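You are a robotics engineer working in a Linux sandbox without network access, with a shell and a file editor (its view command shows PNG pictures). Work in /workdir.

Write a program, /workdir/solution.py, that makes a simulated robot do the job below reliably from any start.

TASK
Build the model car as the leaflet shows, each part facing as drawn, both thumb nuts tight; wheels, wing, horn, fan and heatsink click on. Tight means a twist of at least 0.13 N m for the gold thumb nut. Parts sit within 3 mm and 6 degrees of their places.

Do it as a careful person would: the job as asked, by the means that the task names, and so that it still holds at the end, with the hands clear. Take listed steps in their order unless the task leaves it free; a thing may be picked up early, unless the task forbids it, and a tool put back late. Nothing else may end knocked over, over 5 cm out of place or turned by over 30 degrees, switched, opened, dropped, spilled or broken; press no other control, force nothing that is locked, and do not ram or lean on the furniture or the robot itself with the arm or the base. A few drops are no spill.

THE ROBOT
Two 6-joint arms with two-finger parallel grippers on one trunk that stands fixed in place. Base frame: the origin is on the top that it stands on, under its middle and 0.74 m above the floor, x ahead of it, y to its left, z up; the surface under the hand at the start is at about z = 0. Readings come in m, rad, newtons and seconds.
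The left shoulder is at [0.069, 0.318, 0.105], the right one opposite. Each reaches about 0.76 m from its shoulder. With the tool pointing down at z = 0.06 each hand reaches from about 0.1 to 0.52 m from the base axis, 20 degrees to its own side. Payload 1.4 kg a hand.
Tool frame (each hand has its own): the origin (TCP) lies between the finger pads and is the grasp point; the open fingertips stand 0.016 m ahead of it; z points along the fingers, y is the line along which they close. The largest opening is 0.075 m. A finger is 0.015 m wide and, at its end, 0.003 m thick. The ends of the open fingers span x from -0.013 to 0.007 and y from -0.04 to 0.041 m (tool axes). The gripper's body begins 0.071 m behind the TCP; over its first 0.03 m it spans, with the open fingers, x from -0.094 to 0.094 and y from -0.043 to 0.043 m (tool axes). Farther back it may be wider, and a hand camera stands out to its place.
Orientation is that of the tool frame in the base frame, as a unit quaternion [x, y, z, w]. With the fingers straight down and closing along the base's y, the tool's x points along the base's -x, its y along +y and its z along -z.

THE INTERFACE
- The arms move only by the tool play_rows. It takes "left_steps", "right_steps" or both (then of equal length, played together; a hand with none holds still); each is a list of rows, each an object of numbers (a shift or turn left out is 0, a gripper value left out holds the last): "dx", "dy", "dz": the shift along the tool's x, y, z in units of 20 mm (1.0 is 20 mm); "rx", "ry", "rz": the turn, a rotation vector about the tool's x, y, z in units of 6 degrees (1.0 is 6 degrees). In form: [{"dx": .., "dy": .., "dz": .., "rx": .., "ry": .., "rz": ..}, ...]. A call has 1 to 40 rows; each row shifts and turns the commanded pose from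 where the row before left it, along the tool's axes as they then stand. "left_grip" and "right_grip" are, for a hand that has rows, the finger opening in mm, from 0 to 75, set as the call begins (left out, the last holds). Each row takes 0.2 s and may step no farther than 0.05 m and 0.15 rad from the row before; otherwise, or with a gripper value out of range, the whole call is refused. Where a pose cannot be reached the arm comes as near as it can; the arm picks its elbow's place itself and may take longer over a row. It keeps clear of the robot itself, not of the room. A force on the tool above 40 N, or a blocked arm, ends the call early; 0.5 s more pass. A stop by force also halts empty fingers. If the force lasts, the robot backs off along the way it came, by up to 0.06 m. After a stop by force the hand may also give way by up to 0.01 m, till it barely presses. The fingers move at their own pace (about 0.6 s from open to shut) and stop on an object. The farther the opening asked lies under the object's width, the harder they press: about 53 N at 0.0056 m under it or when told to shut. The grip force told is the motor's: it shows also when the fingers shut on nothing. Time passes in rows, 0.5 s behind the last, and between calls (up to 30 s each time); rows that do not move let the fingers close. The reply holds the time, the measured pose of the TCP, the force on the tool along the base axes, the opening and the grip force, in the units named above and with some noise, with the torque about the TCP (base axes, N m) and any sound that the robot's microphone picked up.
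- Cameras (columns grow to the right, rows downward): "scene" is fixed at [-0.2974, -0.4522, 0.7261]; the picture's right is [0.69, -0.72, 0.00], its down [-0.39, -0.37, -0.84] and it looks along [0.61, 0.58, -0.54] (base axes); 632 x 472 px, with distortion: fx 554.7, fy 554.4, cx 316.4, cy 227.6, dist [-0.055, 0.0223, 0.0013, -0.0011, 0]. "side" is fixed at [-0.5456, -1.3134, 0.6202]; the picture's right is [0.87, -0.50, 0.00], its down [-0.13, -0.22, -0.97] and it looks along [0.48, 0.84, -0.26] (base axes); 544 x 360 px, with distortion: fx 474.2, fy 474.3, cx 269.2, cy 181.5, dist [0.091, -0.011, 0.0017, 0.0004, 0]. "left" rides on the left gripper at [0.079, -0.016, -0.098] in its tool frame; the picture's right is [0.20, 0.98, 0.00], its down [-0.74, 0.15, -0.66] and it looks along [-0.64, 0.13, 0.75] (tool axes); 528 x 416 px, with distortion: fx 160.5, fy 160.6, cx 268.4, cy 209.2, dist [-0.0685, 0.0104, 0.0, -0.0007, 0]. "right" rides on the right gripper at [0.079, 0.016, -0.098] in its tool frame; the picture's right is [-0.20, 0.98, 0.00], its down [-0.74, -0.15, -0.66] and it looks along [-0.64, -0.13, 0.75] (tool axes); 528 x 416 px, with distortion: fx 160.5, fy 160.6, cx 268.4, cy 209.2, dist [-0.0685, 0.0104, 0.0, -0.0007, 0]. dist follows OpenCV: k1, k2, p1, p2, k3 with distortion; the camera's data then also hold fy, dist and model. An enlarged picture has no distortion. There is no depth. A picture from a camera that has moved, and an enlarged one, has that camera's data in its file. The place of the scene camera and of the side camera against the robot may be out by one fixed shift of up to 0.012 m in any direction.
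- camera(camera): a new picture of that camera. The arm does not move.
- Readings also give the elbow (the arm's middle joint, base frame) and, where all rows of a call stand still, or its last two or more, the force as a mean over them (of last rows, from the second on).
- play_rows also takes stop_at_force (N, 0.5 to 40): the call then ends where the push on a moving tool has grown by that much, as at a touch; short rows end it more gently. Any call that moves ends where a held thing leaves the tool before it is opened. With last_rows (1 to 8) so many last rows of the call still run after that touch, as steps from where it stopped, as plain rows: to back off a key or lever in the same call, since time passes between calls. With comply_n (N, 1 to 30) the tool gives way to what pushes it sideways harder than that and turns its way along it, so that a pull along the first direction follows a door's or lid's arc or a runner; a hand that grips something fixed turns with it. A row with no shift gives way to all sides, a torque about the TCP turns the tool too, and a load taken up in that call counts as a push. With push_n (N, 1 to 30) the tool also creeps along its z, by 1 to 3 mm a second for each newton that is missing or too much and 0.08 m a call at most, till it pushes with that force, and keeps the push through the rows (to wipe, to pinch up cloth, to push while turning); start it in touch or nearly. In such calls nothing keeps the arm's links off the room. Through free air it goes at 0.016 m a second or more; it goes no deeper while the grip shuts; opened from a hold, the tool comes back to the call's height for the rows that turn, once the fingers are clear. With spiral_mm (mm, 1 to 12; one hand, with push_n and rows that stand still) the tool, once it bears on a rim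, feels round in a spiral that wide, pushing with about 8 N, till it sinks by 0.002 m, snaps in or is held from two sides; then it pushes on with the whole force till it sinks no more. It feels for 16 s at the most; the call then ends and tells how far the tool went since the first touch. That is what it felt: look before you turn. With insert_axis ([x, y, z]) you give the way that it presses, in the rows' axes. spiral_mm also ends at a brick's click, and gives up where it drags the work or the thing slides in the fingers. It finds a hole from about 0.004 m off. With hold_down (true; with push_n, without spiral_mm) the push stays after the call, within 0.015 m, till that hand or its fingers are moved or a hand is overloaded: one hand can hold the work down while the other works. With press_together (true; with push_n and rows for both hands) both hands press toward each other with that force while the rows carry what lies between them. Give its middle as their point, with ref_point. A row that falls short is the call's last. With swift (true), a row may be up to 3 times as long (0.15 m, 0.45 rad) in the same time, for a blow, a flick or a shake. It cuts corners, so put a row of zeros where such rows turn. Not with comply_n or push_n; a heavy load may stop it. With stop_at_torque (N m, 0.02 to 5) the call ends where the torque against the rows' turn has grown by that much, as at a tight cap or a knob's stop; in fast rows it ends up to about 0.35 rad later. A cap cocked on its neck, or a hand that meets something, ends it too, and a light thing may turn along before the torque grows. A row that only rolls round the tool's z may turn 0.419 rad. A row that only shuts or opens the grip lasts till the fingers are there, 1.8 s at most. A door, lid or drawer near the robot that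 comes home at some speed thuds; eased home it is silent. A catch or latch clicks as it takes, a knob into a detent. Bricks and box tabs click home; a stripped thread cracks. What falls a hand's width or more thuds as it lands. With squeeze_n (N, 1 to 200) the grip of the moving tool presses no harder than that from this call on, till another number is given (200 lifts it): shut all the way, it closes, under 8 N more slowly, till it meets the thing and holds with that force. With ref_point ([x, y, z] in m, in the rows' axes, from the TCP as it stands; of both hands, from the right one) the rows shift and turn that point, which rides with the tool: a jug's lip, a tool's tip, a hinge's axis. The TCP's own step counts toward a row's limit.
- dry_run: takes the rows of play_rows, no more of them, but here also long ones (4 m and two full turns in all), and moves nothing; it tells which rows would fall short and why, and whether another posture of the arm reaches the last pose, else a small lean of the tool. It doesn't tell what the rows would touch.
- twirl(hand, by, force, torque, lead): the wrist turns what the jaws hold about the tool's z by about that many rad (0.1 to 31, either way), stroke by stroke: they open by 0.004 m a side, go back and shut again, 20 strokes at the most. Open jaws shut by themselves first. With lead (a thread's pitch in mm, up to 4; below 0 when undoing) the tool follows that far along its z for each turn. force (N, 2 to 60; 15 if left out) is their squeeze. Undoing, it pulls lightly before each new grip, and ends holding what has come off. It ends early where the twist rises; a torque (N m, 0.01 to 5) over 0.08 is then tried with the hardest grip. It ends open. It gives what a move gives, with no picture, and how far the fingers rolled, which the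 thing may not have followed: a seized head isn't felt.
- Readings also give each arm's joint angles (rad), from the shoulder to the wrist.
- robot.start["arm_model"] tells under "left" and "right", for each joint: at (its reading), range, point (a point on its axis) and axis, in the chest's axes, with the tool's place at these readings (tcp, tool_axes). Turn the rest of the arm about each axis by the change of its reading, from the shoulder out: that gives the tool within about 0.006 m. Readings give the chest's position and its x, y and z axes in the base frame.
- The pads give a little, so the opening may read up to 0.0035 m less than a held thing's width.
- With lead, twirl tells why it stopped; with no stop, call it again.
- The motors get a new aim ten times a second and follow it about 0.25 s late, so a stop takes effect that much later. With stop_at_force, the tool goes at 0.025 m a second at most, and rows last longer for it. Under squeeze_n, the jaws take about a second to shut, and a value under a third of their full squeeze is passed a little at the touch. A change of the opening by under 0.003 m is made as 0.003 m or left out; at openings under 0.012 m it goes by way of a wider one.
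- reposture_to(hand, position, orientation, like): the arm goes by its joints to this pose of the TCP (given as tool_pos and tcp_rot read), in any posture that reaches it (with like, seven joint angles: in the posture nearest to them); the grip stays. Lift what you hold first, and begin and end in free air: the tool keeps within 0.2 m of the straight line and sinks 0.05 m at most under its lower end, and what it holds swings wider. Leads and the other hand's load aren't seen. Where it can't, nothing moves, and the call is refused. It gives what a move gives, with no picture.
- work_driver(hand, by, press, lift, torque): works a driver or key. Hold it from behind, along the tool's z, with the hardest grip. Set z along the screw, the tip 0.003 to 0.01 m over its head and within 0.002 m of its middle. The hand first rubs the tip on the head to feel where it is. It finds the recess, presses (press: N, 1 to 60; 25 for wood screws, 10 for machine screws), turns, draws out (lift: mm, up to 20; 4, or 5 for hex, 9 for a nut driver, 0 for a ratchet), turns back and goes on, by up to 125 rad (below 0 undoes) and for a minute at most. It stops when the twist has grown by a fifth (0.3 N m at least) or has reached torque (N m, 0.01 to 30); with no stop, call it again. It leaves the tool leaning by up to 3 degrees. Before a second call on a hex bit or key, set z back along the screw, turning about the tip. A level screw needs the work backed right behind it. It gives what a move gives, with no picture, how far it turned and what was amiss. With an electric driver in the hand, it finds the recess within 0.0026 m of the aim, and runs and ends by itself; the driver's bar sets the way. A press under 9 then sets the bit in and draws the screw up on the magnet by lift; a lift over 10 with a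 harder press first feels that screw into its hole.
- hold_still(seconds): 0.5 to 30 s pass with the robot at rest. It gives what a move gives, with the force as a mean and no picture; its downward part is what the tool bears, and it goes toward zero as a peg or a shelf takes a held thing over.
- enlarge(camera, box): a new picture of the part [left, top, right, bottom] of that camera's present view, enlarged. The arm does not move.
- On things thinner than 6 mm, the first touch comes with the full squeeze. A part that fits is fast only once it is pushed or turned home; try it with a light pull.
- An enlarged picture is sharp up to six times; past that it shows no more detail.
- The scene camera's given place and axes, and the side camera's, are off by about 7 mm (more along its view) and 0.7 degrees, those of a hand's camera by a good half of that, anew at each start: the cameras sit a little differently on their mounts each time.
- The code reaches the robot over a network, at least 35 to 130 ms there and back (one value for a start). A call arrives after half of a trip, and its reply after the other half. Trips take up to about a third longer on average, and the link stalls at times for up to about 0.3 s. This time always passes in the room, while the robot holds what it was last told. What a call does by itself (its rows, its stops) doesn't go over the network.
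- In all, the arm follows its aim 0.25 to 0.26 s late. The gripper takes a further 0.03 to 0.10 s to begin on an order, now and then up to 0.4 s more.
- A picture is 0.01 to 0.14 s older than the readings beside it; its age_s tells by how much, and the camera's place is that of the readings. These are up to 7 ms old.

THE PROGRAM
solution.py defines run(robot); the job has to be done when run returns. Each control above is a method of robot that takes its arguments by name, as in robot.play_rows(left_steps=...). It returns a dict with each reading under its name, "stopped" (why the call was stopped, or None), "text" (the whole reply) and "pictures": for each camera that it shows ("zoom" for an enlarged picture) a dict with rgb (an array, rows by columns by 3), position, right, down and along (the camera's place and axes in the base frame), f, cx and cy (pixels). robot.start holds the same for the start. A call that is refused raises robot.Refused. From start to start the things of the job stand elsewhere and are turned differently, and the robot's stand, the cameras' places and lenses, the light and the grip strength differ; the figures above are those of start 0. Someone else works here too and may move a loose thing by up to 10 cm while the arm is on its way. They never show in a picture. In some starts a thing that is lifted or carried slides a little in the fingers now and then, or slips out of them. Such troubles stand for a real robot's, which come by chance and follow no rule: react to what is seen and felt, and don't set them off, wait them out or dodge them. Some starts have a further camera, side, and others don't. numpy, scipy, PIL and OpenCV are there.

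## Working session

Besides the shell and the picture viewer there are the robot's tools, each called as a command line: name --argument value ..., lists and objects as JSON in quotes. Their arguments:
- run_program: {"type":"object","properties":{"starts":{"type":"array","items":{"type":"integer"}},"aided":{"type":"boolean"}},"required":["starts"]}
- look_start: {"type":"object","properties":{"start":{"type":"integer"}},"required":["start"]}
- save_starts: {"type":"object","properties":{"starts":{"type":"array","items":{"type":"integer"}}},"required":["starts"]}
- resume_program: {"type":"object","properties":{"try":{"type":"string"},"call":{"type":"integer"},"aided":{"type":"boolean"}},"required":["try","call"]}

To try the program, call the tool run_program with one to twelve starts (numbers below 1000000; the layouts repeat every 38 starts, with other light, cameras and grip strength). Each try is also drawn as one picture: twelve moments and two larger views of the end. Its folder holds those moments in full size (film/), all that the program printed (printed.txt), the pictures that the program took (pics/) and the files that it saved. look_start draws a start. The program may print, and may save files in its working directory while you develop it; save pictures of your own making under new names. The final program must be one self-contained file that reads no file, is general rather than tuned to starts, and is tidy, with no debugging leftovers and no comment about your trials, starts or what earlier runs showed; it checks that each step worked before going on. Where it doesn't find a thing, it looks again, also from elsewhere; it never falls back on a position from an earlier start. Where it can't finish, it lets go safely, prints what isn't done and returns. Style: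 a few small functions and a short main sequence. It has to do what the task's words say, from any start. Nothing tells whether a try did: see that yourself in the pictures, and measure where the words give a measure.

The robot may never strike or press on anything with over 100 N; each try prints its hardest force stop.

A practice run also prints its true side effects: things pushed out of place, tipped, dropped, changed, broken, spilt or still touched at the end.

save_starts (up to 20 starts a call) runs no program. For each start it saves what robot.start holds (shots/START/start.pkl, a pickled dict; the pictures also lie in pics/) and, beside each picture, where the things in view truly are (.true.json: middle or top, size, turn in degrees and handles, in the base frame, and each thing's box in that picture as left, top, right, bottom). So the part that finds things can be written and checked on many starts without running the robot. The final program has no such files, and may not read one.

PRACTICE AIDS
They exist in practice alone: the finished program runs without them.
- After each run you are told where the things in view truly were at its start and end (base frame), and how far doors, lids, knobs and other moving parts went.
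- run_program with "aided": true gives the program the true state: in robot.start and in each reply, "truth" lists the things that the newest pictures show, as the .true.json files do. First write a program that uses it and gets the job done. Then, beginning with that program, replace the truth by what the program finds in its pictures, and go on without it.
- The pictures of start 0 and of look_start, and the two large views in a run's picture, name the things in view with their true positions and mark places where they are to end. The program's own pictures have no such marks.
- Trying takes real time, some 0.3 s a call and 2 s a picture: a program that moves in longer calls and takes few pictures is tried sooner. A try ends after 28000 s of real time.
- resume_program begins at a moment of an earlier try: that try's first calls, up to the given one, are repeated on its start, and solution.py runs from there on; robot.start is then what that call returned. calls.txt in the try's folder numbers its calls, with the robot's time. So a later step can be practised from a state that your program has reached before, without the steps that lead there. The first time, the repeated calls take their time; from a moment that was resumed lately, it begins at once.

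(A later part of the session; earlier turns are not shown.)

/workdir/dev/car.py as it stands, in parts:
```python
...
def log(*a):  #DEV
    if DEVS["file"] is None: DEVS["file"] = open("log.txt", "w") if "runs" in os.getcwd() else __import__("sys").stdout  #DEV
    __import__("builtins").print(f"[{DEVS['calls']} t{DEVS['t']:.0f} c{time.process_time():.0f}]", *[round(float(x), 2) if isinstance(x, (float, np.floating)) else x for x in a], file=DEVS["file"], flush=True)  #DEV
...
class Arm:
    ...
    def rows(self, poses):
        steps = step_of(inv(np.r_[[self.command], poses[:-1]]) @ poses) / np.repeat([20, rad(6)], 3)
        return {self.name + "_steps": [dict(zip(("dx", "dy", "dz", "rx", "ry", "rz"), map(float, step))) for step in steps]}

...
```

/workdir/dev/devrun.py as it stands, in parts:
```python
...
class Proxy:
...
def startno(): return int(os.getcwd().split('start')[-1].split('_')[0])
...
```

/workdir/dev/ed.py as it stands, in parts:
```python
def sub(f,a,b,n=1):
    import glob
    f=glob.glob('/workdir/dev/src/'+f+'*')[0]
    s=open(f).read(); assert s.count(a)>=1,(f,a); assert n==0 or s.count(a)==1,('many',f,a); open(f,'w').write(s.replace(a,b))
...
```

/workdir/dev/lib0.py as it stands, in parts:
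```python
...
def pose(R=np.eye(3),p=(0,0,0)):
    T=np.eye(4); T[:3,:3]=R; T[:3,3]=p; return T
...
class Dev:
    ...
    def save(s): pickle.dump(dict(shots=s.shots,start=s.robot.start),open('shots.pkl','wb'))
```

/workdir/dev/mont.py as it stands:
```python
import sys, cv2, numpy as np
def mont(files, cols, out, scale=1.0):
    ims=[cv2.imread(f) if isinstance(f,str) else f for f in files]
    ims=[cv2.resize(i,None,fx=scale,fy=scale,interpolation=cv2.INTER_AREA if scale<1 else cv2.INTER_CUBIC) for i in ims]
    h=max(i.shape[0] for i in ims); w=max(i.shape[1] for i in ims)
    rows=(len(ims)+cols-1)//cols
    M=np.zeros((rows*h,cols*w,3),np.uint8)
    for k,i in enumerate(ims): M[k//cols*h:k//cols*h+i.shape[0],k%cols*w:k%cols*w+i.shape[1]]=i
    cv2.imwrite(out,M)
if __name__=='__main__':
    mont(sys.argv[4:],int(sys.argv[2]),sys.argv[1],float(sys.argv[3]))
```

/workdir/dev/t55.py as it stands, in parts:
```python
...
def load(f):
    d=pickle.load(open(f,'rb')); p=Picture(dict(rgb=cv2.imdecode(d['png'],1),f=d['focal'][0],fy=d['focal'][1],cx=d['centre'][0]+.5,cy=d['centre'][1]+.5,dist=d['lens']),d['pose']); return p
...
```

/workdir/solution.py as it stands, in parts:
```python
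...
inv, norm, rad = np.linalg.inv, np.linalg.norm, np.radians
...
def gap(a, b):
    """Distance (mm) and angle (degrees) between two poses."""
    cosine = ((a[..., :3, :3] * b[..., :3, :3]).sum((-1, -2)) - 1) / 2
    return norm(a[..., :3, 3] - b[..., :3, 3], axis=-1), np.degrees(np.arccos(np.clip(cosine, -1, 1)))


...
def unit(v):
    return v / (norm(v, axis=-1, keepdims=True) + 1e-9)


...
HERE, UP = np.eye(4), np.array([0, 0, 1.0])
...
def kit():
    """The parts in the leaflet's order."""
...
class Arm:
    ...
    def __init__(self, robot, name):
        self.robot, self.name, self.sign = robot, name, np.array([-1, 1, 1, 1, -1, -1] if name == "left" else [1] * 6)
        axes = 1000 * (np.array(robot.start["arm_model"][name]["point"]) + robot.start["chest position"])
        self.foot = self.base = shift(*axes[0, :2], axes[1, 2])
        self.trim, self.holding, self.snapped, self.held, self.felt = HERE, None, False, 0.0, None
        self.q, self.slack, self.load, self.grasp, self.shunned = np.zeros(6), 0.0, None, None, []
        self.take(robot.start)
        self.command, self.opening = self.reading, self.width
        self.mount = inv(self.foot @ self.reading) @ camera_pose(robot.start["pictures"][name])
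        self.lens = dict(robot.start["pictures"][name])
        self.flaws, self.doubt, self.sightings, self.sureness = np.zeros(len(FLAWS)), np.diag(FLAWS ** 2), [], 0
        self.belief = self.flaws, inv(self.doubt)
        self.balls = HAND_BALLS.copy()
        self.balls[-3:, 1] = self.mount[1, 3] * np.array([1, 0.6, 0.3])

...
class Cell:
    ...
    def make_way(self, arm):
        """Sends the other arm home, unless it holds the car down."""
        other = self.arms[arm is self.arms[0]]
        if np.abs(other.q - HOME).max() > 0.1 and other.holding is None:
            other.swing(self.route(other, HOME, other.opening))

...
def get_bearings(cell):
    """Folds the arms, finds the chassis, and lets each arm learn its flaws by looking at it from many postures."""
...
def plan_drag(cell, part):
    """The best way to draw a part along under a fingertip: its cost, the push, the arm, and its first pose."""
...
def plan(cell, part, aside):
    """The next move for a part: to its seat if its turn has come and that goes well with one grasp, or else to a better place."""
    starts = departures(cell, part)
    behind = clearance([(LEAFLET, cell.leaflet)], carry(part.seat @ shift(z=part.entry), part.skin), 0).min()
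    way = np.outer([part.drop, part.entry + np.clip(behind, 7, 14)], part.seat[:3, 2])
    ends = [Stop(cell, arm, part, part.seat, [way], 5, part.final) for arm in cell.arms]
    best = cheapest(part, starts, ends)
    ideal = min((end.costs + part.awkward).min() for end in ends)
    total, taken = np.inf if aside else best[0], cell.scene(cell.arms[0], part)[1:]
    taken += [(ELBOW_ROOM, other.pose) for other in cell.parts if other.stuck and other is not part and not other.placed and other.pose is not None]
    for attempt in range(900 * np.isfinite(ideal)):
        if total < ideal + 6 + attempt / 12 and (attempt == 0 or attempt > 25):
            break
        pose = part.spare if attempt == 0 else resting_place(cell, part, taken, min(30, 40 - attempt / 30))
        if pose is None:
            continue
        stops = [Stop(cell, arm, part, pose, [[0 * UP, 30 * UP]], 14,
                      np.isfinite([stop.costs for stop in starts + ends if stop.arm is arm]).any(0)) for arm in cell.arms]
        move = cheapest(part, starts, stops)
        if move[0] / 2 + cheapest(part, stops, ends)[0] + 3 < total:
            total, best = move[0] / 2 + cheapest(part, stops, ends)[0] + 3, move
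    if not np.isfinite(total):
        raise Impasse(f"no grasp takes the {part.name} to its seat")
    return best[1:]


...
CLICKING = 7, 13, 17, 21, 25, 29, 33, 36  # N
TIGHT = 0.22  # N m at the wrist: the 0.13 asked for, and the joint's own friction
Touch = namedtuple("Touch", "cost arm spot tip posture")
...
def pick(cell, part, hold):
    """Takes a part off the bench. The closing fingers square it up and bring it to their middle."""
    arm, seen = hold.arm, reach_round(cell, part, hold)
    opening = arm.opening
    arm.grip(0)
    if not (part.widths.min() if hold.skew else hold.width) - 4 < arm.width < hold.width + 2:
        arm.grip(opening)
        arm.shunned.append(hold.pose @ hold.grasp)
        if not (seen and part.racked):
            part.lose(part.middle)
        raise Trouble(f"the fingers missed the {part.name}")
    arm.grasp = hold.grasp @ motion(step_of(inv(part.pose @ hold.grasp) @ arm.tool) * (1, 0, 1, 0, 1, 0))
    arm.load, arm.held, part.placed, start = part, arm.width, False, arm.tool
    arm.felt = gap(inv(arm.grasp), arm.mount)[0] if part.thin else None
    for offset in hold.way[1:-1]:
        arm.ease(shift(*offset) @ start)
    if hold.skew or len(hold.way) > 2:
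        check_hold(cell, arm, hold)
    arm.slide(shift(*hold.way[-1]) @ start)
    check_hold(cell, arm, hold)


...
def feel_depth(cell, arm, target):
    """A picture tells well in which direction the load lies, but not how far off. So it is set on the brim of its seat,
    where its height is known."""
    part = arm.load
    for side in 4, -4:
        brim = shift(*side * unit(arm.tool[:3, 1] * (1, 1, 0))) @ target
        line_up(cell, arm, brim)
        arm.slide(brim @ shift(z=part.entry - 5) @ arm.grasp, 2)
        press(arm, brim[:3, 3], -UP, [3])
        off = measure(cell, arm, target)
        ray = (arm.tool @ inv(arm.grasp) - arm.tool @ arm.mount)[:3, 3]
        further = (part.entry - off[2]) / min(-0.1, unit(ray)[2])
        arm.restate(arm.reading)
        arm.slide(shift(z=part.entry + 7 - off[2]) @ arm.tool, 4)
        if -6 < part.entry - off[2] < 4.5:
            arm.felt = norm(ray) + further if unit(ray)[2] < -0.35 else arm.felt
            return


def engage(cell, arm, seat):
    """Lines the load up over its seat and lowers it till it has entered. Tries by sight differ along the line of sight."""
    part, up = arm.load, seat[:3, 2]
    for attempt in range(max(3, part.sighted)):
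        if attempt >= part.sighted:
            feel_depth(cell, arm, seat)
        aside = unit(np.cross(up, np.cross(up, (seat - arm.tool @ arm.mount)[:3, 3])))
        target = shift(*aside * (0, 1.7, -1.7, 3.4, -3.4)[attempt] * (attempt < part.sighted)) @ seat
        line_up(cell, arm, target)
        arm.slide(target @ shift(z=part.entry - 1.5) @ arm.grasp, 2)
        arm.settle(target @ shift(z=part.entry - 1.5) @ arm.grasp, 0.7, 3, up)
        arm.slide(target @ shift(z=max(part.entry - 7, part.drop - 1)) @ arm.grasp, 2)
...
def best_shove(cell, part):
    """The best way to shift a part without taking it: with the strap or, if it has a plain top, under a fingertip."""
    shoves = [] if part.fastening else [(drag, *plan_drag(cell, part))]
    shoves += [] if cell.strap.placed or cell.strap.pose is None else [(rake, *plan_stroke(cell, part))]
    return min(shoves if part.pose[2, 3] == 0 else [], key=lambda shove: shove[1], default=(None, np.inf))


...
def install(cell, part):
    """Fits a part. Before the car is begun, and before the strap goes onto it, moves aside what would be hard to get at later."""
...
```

View /tmp/a.png

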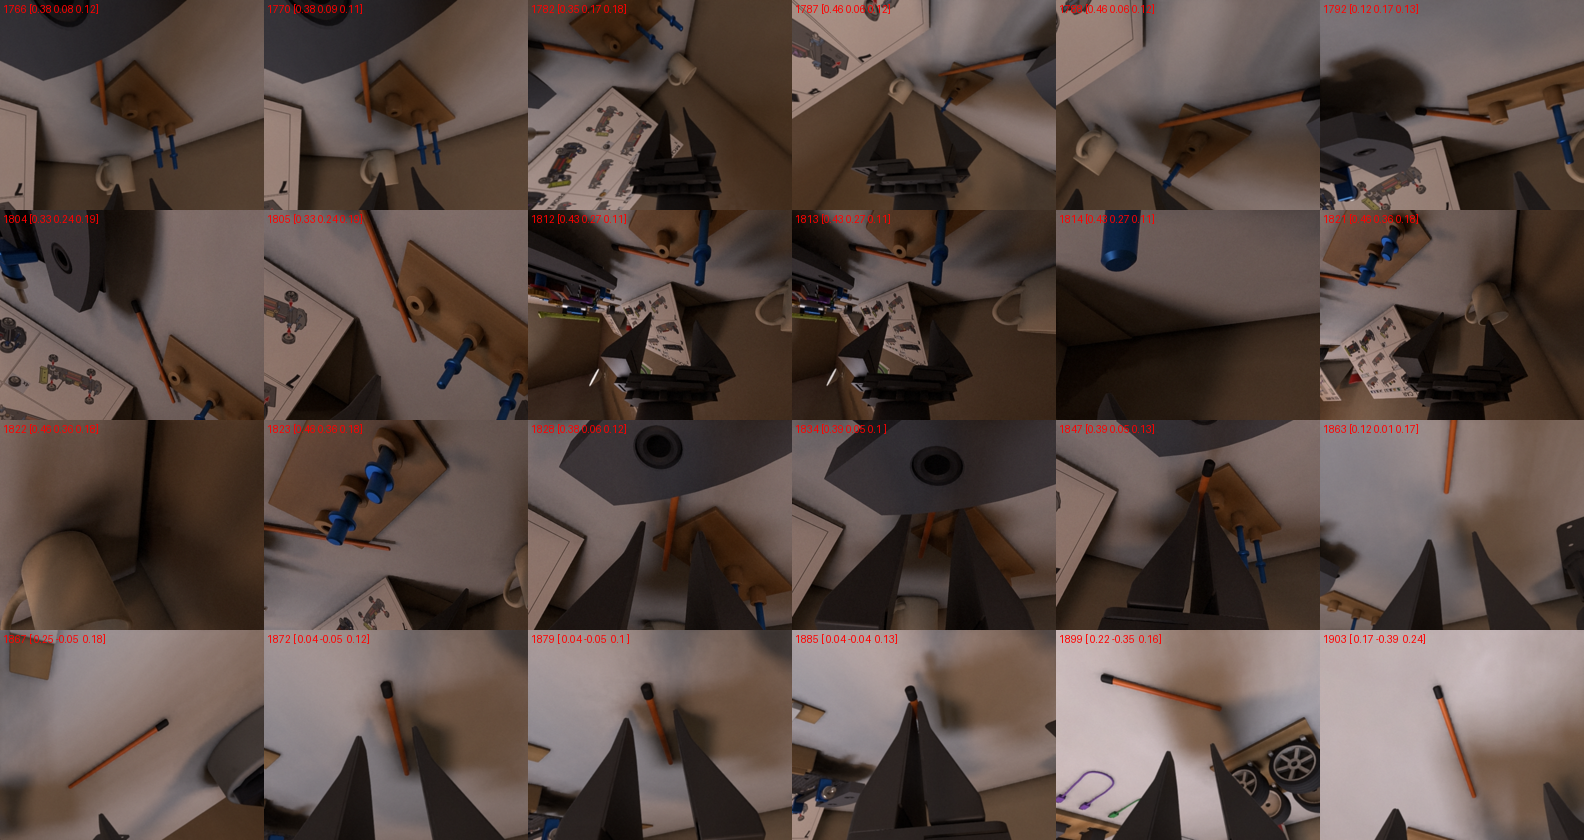

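View /workdir/runs/059_start322/film.png

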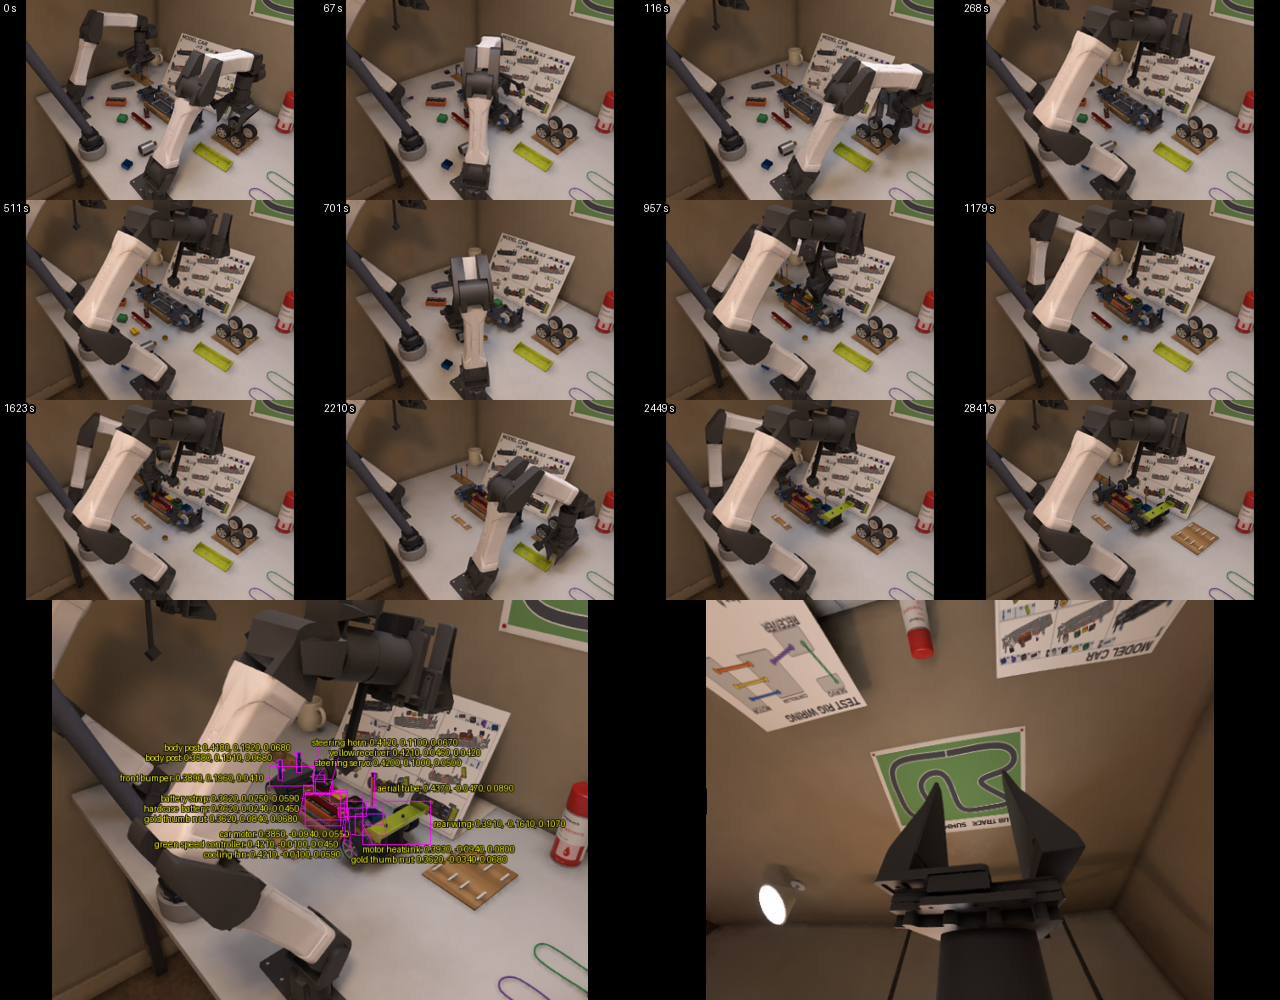

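```bash
cd /workdir/runs; export OMP_NUM_THREADS=1; python3 - <<'E'
import json,glob,numpy as np
from PIL import Image,ImageDraw
run='059_start325'; rows=[]
for f in sorted(glob.glob(f'{run}/pics/*_zoom.json'),key=lambda f:int(f.split('/')[-1].split('_')[0])):
    k=int(f.split('/')[-1].split('_')[0])
    if 1430<k<1766: rows.append((k,f,np.array(json.load(open(f))['position'])))
print(len(rows)); rows=rows[-60:][::3]
W=Image.new('RGB',(5*317,251*4))
for i,(k,f,p) in enumerate(rows):
    im=Image.open(f[:-4]+'png').convert('RGB').crop((110,70,418,314)).resize((317,251)).point(lambda v:255*(v/255)**.6); ImageDraw.Draw(im).text((3,3),f'{k} {p.round(2)}',fill=(255,0,0)); W.paste(im,(i%5*317,i//5*251))
W.save('/tmp/a.png')
W=Image.new('RGB',(4*396,314*2))
for i,s in enumerate([316,317,318,319,321,322,323,324]):
    f=sorted(glob.glob(f'059_start{s}/pics/*_zoom.png'),key=lambda f:int(f.split('/')[-1].split('_')[0]))[-1]
    W.paste(Image.open(f).convert('RGB').resize((396,314)).point(lambda v:255*(v/255)**.7),(i%4*396,i//4*314))
W.save('/tmp/b.png')
E
```

```text
46
```

View /tmp/a.png

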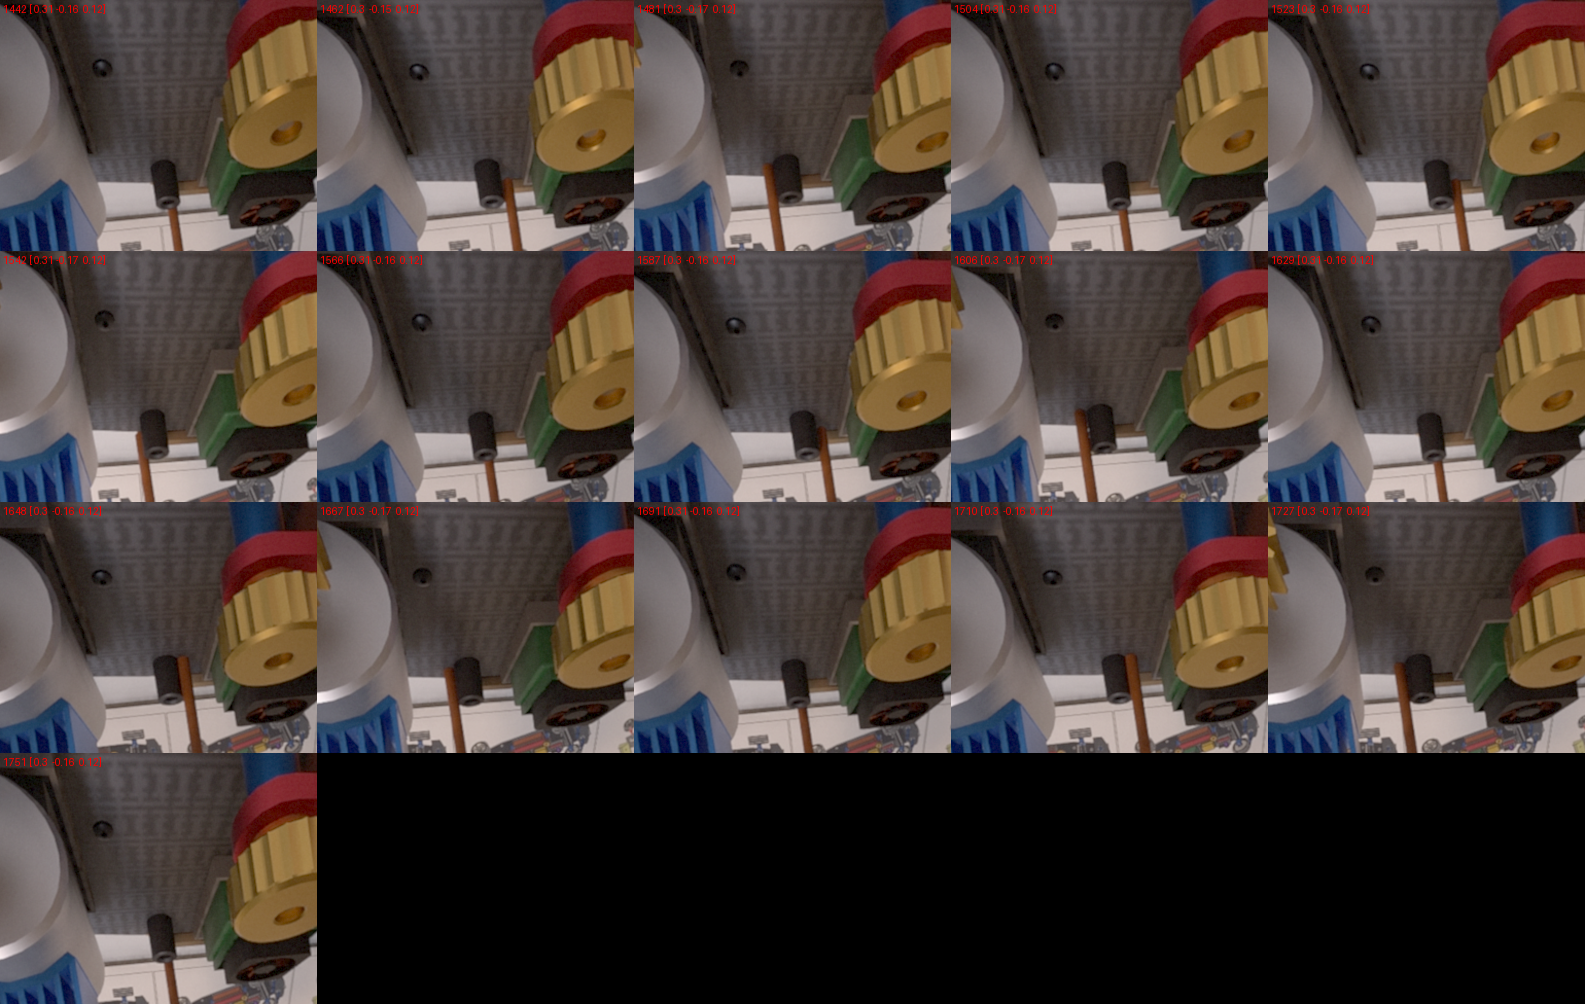

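View /tmp/b.png

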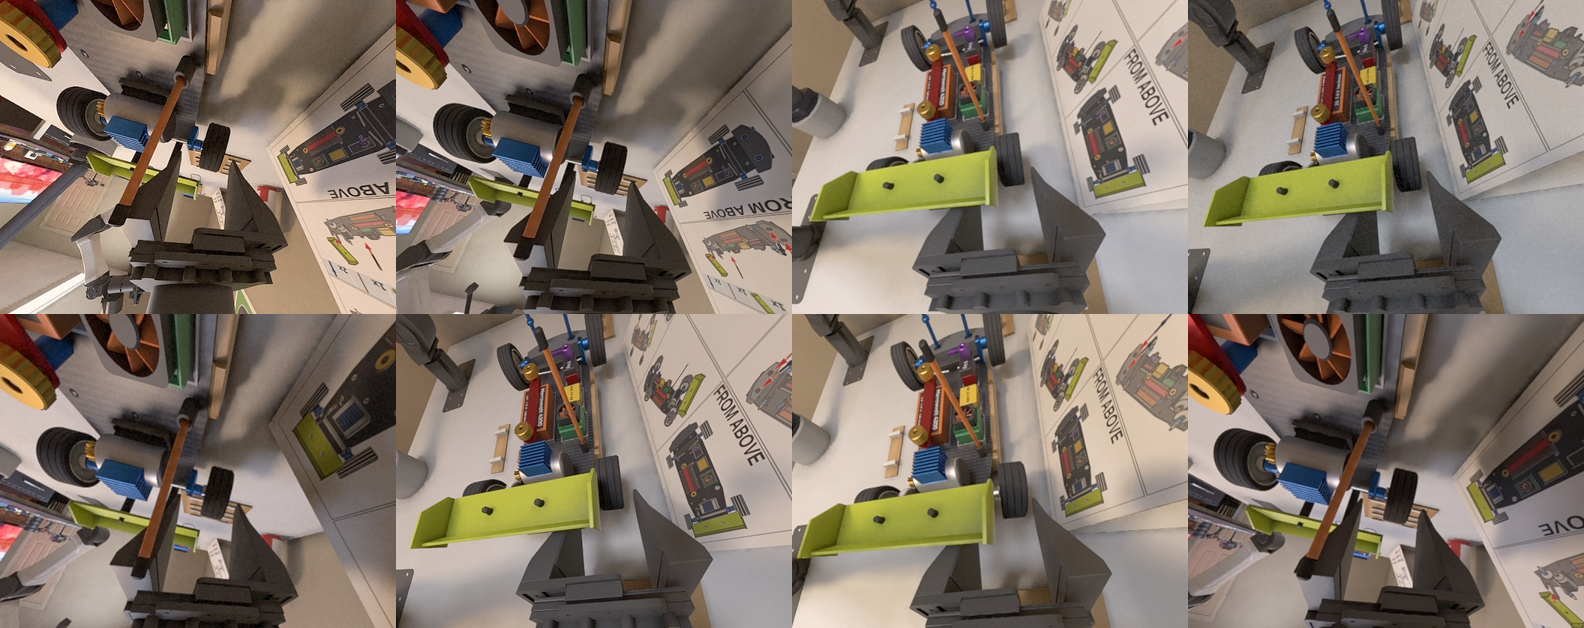

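```bash
cd /workdir/dev; export OMP_NUM_THREADS=1; python3 - <<'E'
from ed import *
sub('90','''TIGHT = 0.22''','''GROPES = 0, 10, -20, 10  # mm along the line of sight, each time that a rod has missed the brim of its seat
TIGHT = 0.22''')
sub('90','''    arm.felt = gap(inv(arm.grasp), arm.mount)[0] if part.thin else None
''','''    arm.felt, arm.gropes = gap(inv(arm.grasp), arm.mount)[0] if part.thin else None, list(GROPES)
''')
sub('90','''            arm.felt = norm(ray) + further if unit(ray)[2] < -0.35 else arm.felt
            return
''','''            arm.felt = norm(ray) + further if unit(ray)[2] < -0.35 else arm.felt
            arm.gropes = []
            return
    if part.thin and arm.gropes:
        arm.felt += arm.gropes.pop(0)
''')
sub('90','for attempt in range(max(3, part.sighted)):','for attempt in range(max(3 + part.thin, part.sighted)):')
sub('50','self.trim, self.holding, self.snapped, self.held, self.felt = HERE, None, False, 0.0, None','self.trim, self.holding, self.snapped, self.held, self.felt, self.gropes = HERE, None, False, 0.0, None, []')
sub('90','''    shoves = [] if part.fastening else [(drag, *plan_drag(cell, part))]
''','''    if part.pose[2, 3] != 0 or part.thin:
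        return None, np.inf
    shoves = [] if part.fastening else [(drag, *plan_drag(cell, part))]
''')
sub('90','return min(shoves if part.pose[2, 3] == 0 else [], key=','return min(shoves, key=')
sub('80','''        if total < ideal + 6 + attempt / 12 and (attempt == 0 or attempt > 25):
''','''        if total < (np.inf if part.thin else ideal + 6 + attempt / 12) and (attempt == 0 or attempt > 25):  # a rod won't stand on the bench
''')
E
cat >> devrun.py <<'E'
def aerials(robot):
    global LIMIT; LIMIT=400
    cell=Cell(Proxy(robot)); get_bearings(cell)
    error={325:-11,323:11}.get(startno(),0); plain=car.engage; done=[]
    def wrong(cell,arm,seat):
        if not done: arm.felt+=error; done.append(1); log('INJECT',error)
        return plain(cell,arm,seat)
    car.engage=wrong
    install(cell,cell.parts[13])
    for arm in cell.arms: cell.make_way(arm)
    log('END')
E
cd ..; python3 dev/build.py --final && cp solution.py dev/final_060.py && python3 dev/lint.py | grep -v "^unused "; python3 -c "
import solution as s; print([(p.name,bool(p.thin),max(3+p.thin,p.sighted)) for p in s.kit() if p.thin or p.sighted>1])"; dev/task aerials
```

```text
args line line 1130
[('heatsink', False, np.int64(3)), ('aerial', True, np.int64(4)), ('body post', True, np.int64(4)), ('body post', True, np.int64(4)), ('wheel', False, 5), ('wheel', False, 5), ('wheel', False, 5), ('wheel', False, 5)]
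```

run_program --starts '[325,323]' --aided true

```text
start 325: the program ran to its end; ended at 161 s after 139 calls; force stops 0; side effects: none; picture: runs/060_start325/film.png
truly, at the start (base frame, m): car motor middle [0.22, -0.328, 0.022], turned -87.0 degrees; steering servo middle [0.273, 0.14, 0.017], turned -167.0 degrees; yellow receiver middle [0.352, 0.194, 0.009], turned 2.0 degrees; green speed controller middle [0.386, 0.386, 0.012], turned 50.0 degrees; hardcase battery middle [0.148, -0.088, 0.012], turned -175.0 degrees; battery strap middle [0.245, -0.07, 0.012], turned -90.0 degrees; front bumper middle [0.537, 0.259, 0.008], turned 3.0 degrees; body post middle [0.475, 0.29, 0.04], turned -90.0 degrees; body post middle [0.475, 0.24, 0.04], turned -90.0 degrees; aerial tube middle [0.474, 0.187, 0.061], turned -90.0 degrees; motor heatsink middle [0.168, -0.192, 0.009], turned 167.0 degrees; steering horn middle [0.101, 0.165, 0.006], turned 153.0 degrees; cooling fan middle [0.338, 0.135, 0.006], turned 37.0 degrees; gold thumb nut middle [0.194, 0.08, 0.007], turned 119.0 degrees; gold thumb nut middle [0.225, 0.331, 0.007], turned -154.0 degrees; rear wing middle [0.319, -0.403, 0.011], turned 7.0 degrees
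truly, at the end (base frame, m): car motor middle [0.22, -0.328, 0.022], turned -87.0 degrees; steering servo middle [0.273, 0.14, 0.017], turned -167.0 degrees; yellow receiver middle [0.352, 0.194, 0.009], turned 2.0 degrees; green speed controller middle [0.386, 0.386, 0.012], turned 50.0 degrees; hardcase battery middle [0.148, -0.088, 0.012], turned -175.0 degrees; battery strap middle [0.245, -0.07, 0.012], turned -90.0 degrees; front bumper middle [0.537, 0.259, 0.008], turned 3.0 degrees; body post middle [0.475, 0.29, 0.04], turned -90.0 degrees; body post middle [0.475, 0.24, 0.04], turned -90.0 degrees; aerial tube middle [0.433, -0.152, 0.087], turned -123.0 degrees; motor heatsink middle [0.168, -0.192, 0.009], turned 167.0 degrees; steering horn middle [0.101, 0.165, 0.006], turned 153.0 degrees; cooling fan middle [0.338, 0.135, 0.006], turned 37.0 degrees; gold thumb nut middle [0.194, 0.08, 0.007], turned 119.0 degrees; gold thumb nut middle [0.225, 0.331, 0.007], turned -154.0 degrees; rear wing middle [0.319, -0.403, 0.011], turned 7.0 degrees

start 323: the program ran to its end; ended at 351 s after 251 calls; force stops 0; side effects: none; picture: runs/060_start323/film.png
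truly, at the start (base frame, m): car motor middle [0.334, -0.436, 0.022], turned 5.0 degrees; steering servo middle [0.356, 0.26, 0.017], turned 84.0 degrees; yellow receiver middle [0.238, 0.307, 0.009], turned 76.0 degrees; green speed controller middle [0.629, 0.229, 0.012], turned 16.0 degrees; hardcase battery middle [0.131, -0.003, 0.012], turned -148.0 degrees; battery strap middle [0.245, -0.07, 0.012], turned -90.0 degrees; front bumper middle [0.352, 0.362, 0.008], turned -47.0 degrees; body post middle [0.475, 0.29, 0.04], turned -90.0 degrees; body post middle [0.475, 0.24, 0.04], turned -90.0 degrees; aerial tube middle [0.474, 0.187, 0.061], turned -90.0 degrees; motor heatsink middle [0.216, -0.284, 0.009], turned -31.0 degrees; cooling fan middle [0.136, 0.137, 0.006], turned -161.0 degrees; gold thumb nut middle [0.412, 0.083, 0.007], turned -48.0 degrees; gold thumb nut middle [0.307, -0.027, 0.007], turned 104.0 degrees; rear wing middle [0.155, -0.43, 0.011], turned 166.0 degrees; car wheel middle [0.44, -0.361, 0.034], turned -90.0 degrees
truly, at the end (base frame, m): car motor middle [0.334, -0.436, 0.022], turned 5.0 degrees; steering servo middle [0.356, 0.26, 0.017], turned 84.0 degrees; yellow receiver middle [0.238, 0.307, 0.009], turned 76.0 degrees; green speed controller middle [0.629, 0.229, 0.012], turned 16.0 degrees; hardcase battery middle [0.131, -0.003, 0.012], turned -148.0 degrees; battery strap middle [0.245, -0.07, 0.012], turned -90.0 degrees; front bumper middle [0.352, 0.362, 0.008], turned -47.0 degrees; body post middle [0.475, 0.29, 0.04], turned -90.0 degrees; body post middle [0.475, 0.24, 0.04], turned -90.0 degrees; aerial tube middle [0.389, -0.142, 0.041], turned -141.0 degrees; motor heatsink middle [0.216,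 -0.284, 0.009], turned -31.0 degrees; cooling fan middle [0.136, 0.137, 0.006], turned -161.0 degrees; gold thumb nut middle [0.307, -0.027, 0.007], turned 104.0 degrees; rear wing middle [0.155, -0.43, 0.011], turned 166.0 degrees; car wheel middle [0.44, -0.361, 0.034], turned -90.0 degrees; car wheel middle [0.52, -0.361, 0.034], turned -90.0 degrees
```

```bash
cd /workdir; cp dev/final_059.py solution.py; for s in 325 323; do echo == $s; grep -h "INJECT\|felt\|pushed\|INSPECT\|TROUBLE\|FITTED\|ROD END\|plan \|centred\|CRASH\|END\|TIMEOUT\|gripped\|adapted" runs/060_start$s/log.txt | sed 's/  */ /g; s/\[ /[/g; s/ t[0-9]* c[0-9]*\]/]/' | cut -c1-140 | head -50; done; python3 dev/mont.py /tmp/a.png 5 0.6 $(ls runs/060_start323/v*aerial*.jpg | tail -20)
```

```text
== 325
[55] plan aerial right total 1.9 seat way [0. 0. 38.] width 4.4 tilt 48.0 skew 0.0 cost 1.9
[78] gripped 3.6 of 4.4 opening 28.4 [0.38 -0.37 -1.62]
[82] INJECT -11
[92] felt [-0.91 3.65 6.74] further -19.23 ray [0.87 0.12 -0.48]
[108] felt [-4. -6.57 5.39] further -27.61 ray [0.92 0.12 -0.38]
[129] pushed [-0.24 1.21 5.38 0.44 0.29 0.53]
[133] centred [0.26 -0.09 5.28 -0.09 -0.17 -0.01]
[137] INSPECT aerial [0.46 0.44 0.1 0.48] 0.58 [0.29 0.65 -3.21 0.61 1.02 -0.56]
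[137] FITTED aerial
[139] END
== 323
[55] plan aerial left total 1.93 seat way [0. 0. 38.] width 4.4 tilt 48.0 skew 0.0 cost 1.93
[76] gripped 3.7 of 4.4 opening 28.4 [1.05 0.33 1.14]
[80] INJECT 11
[89] felt [-8.01 2.72 0.3 ] further -36.9 ray [0.72 -0.55 -0.43]
[102] felt [-13.17 -3.66 -11.67] further -82.36 ray [0.75 -0.57 -0.34]
[106] ROD END 6.49
[125] pushed [-3.12 -0.72 -15.93 -3.73 23.78 -3.43]
[129] centred [13.87 -10.14 34.75 -0.47 -2.7 -1.14]
[133] INSPECT aerial [0. 0.01 0.01 0.01] 0.17 [-0.31 0.79 9.82 -0.62 -2.19 -0.05]
[137] INSPECT aerial [0.01 0.02 0.02 0.01] 0.23 [-0.35 0.76 4.13 -0.82 -1.42 -0.01]
[137] TROUBLE the aerial is not on its seat 
[252] TIMEOUT
```

View /tmp/a.png

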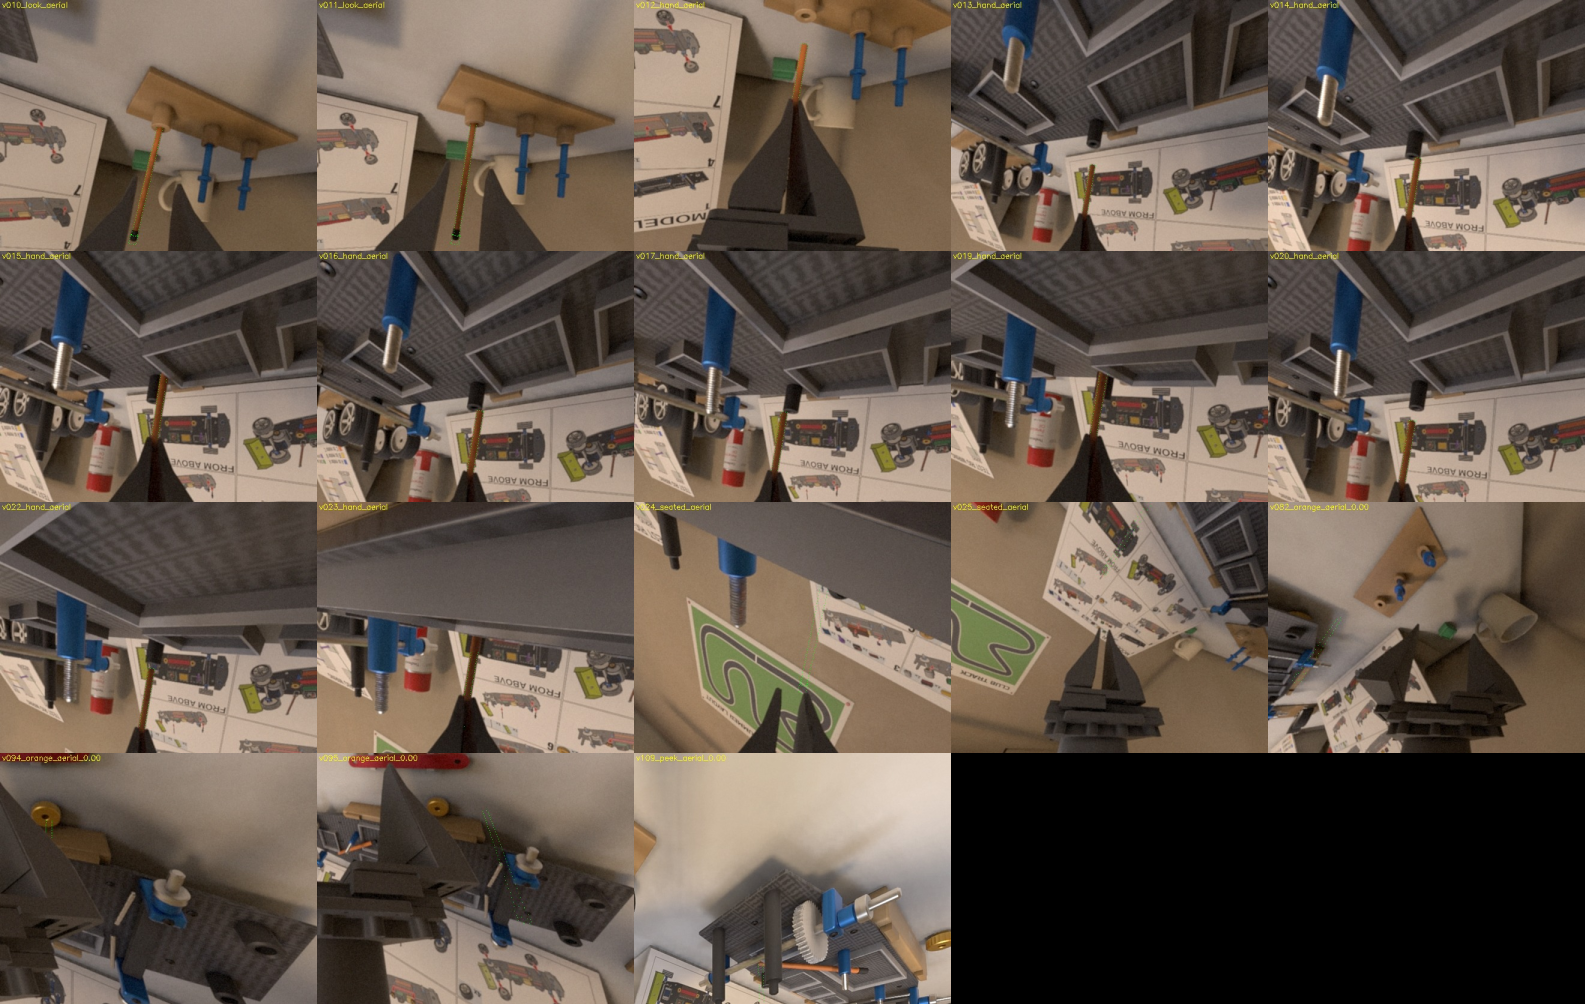

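```bash
cd /workdir && cmp solution.py dev/final_059.py && echo same && python3 -c "import ast;ast.parse(open('solution.py').read());print('parses')"
```

```text
same
parses
```

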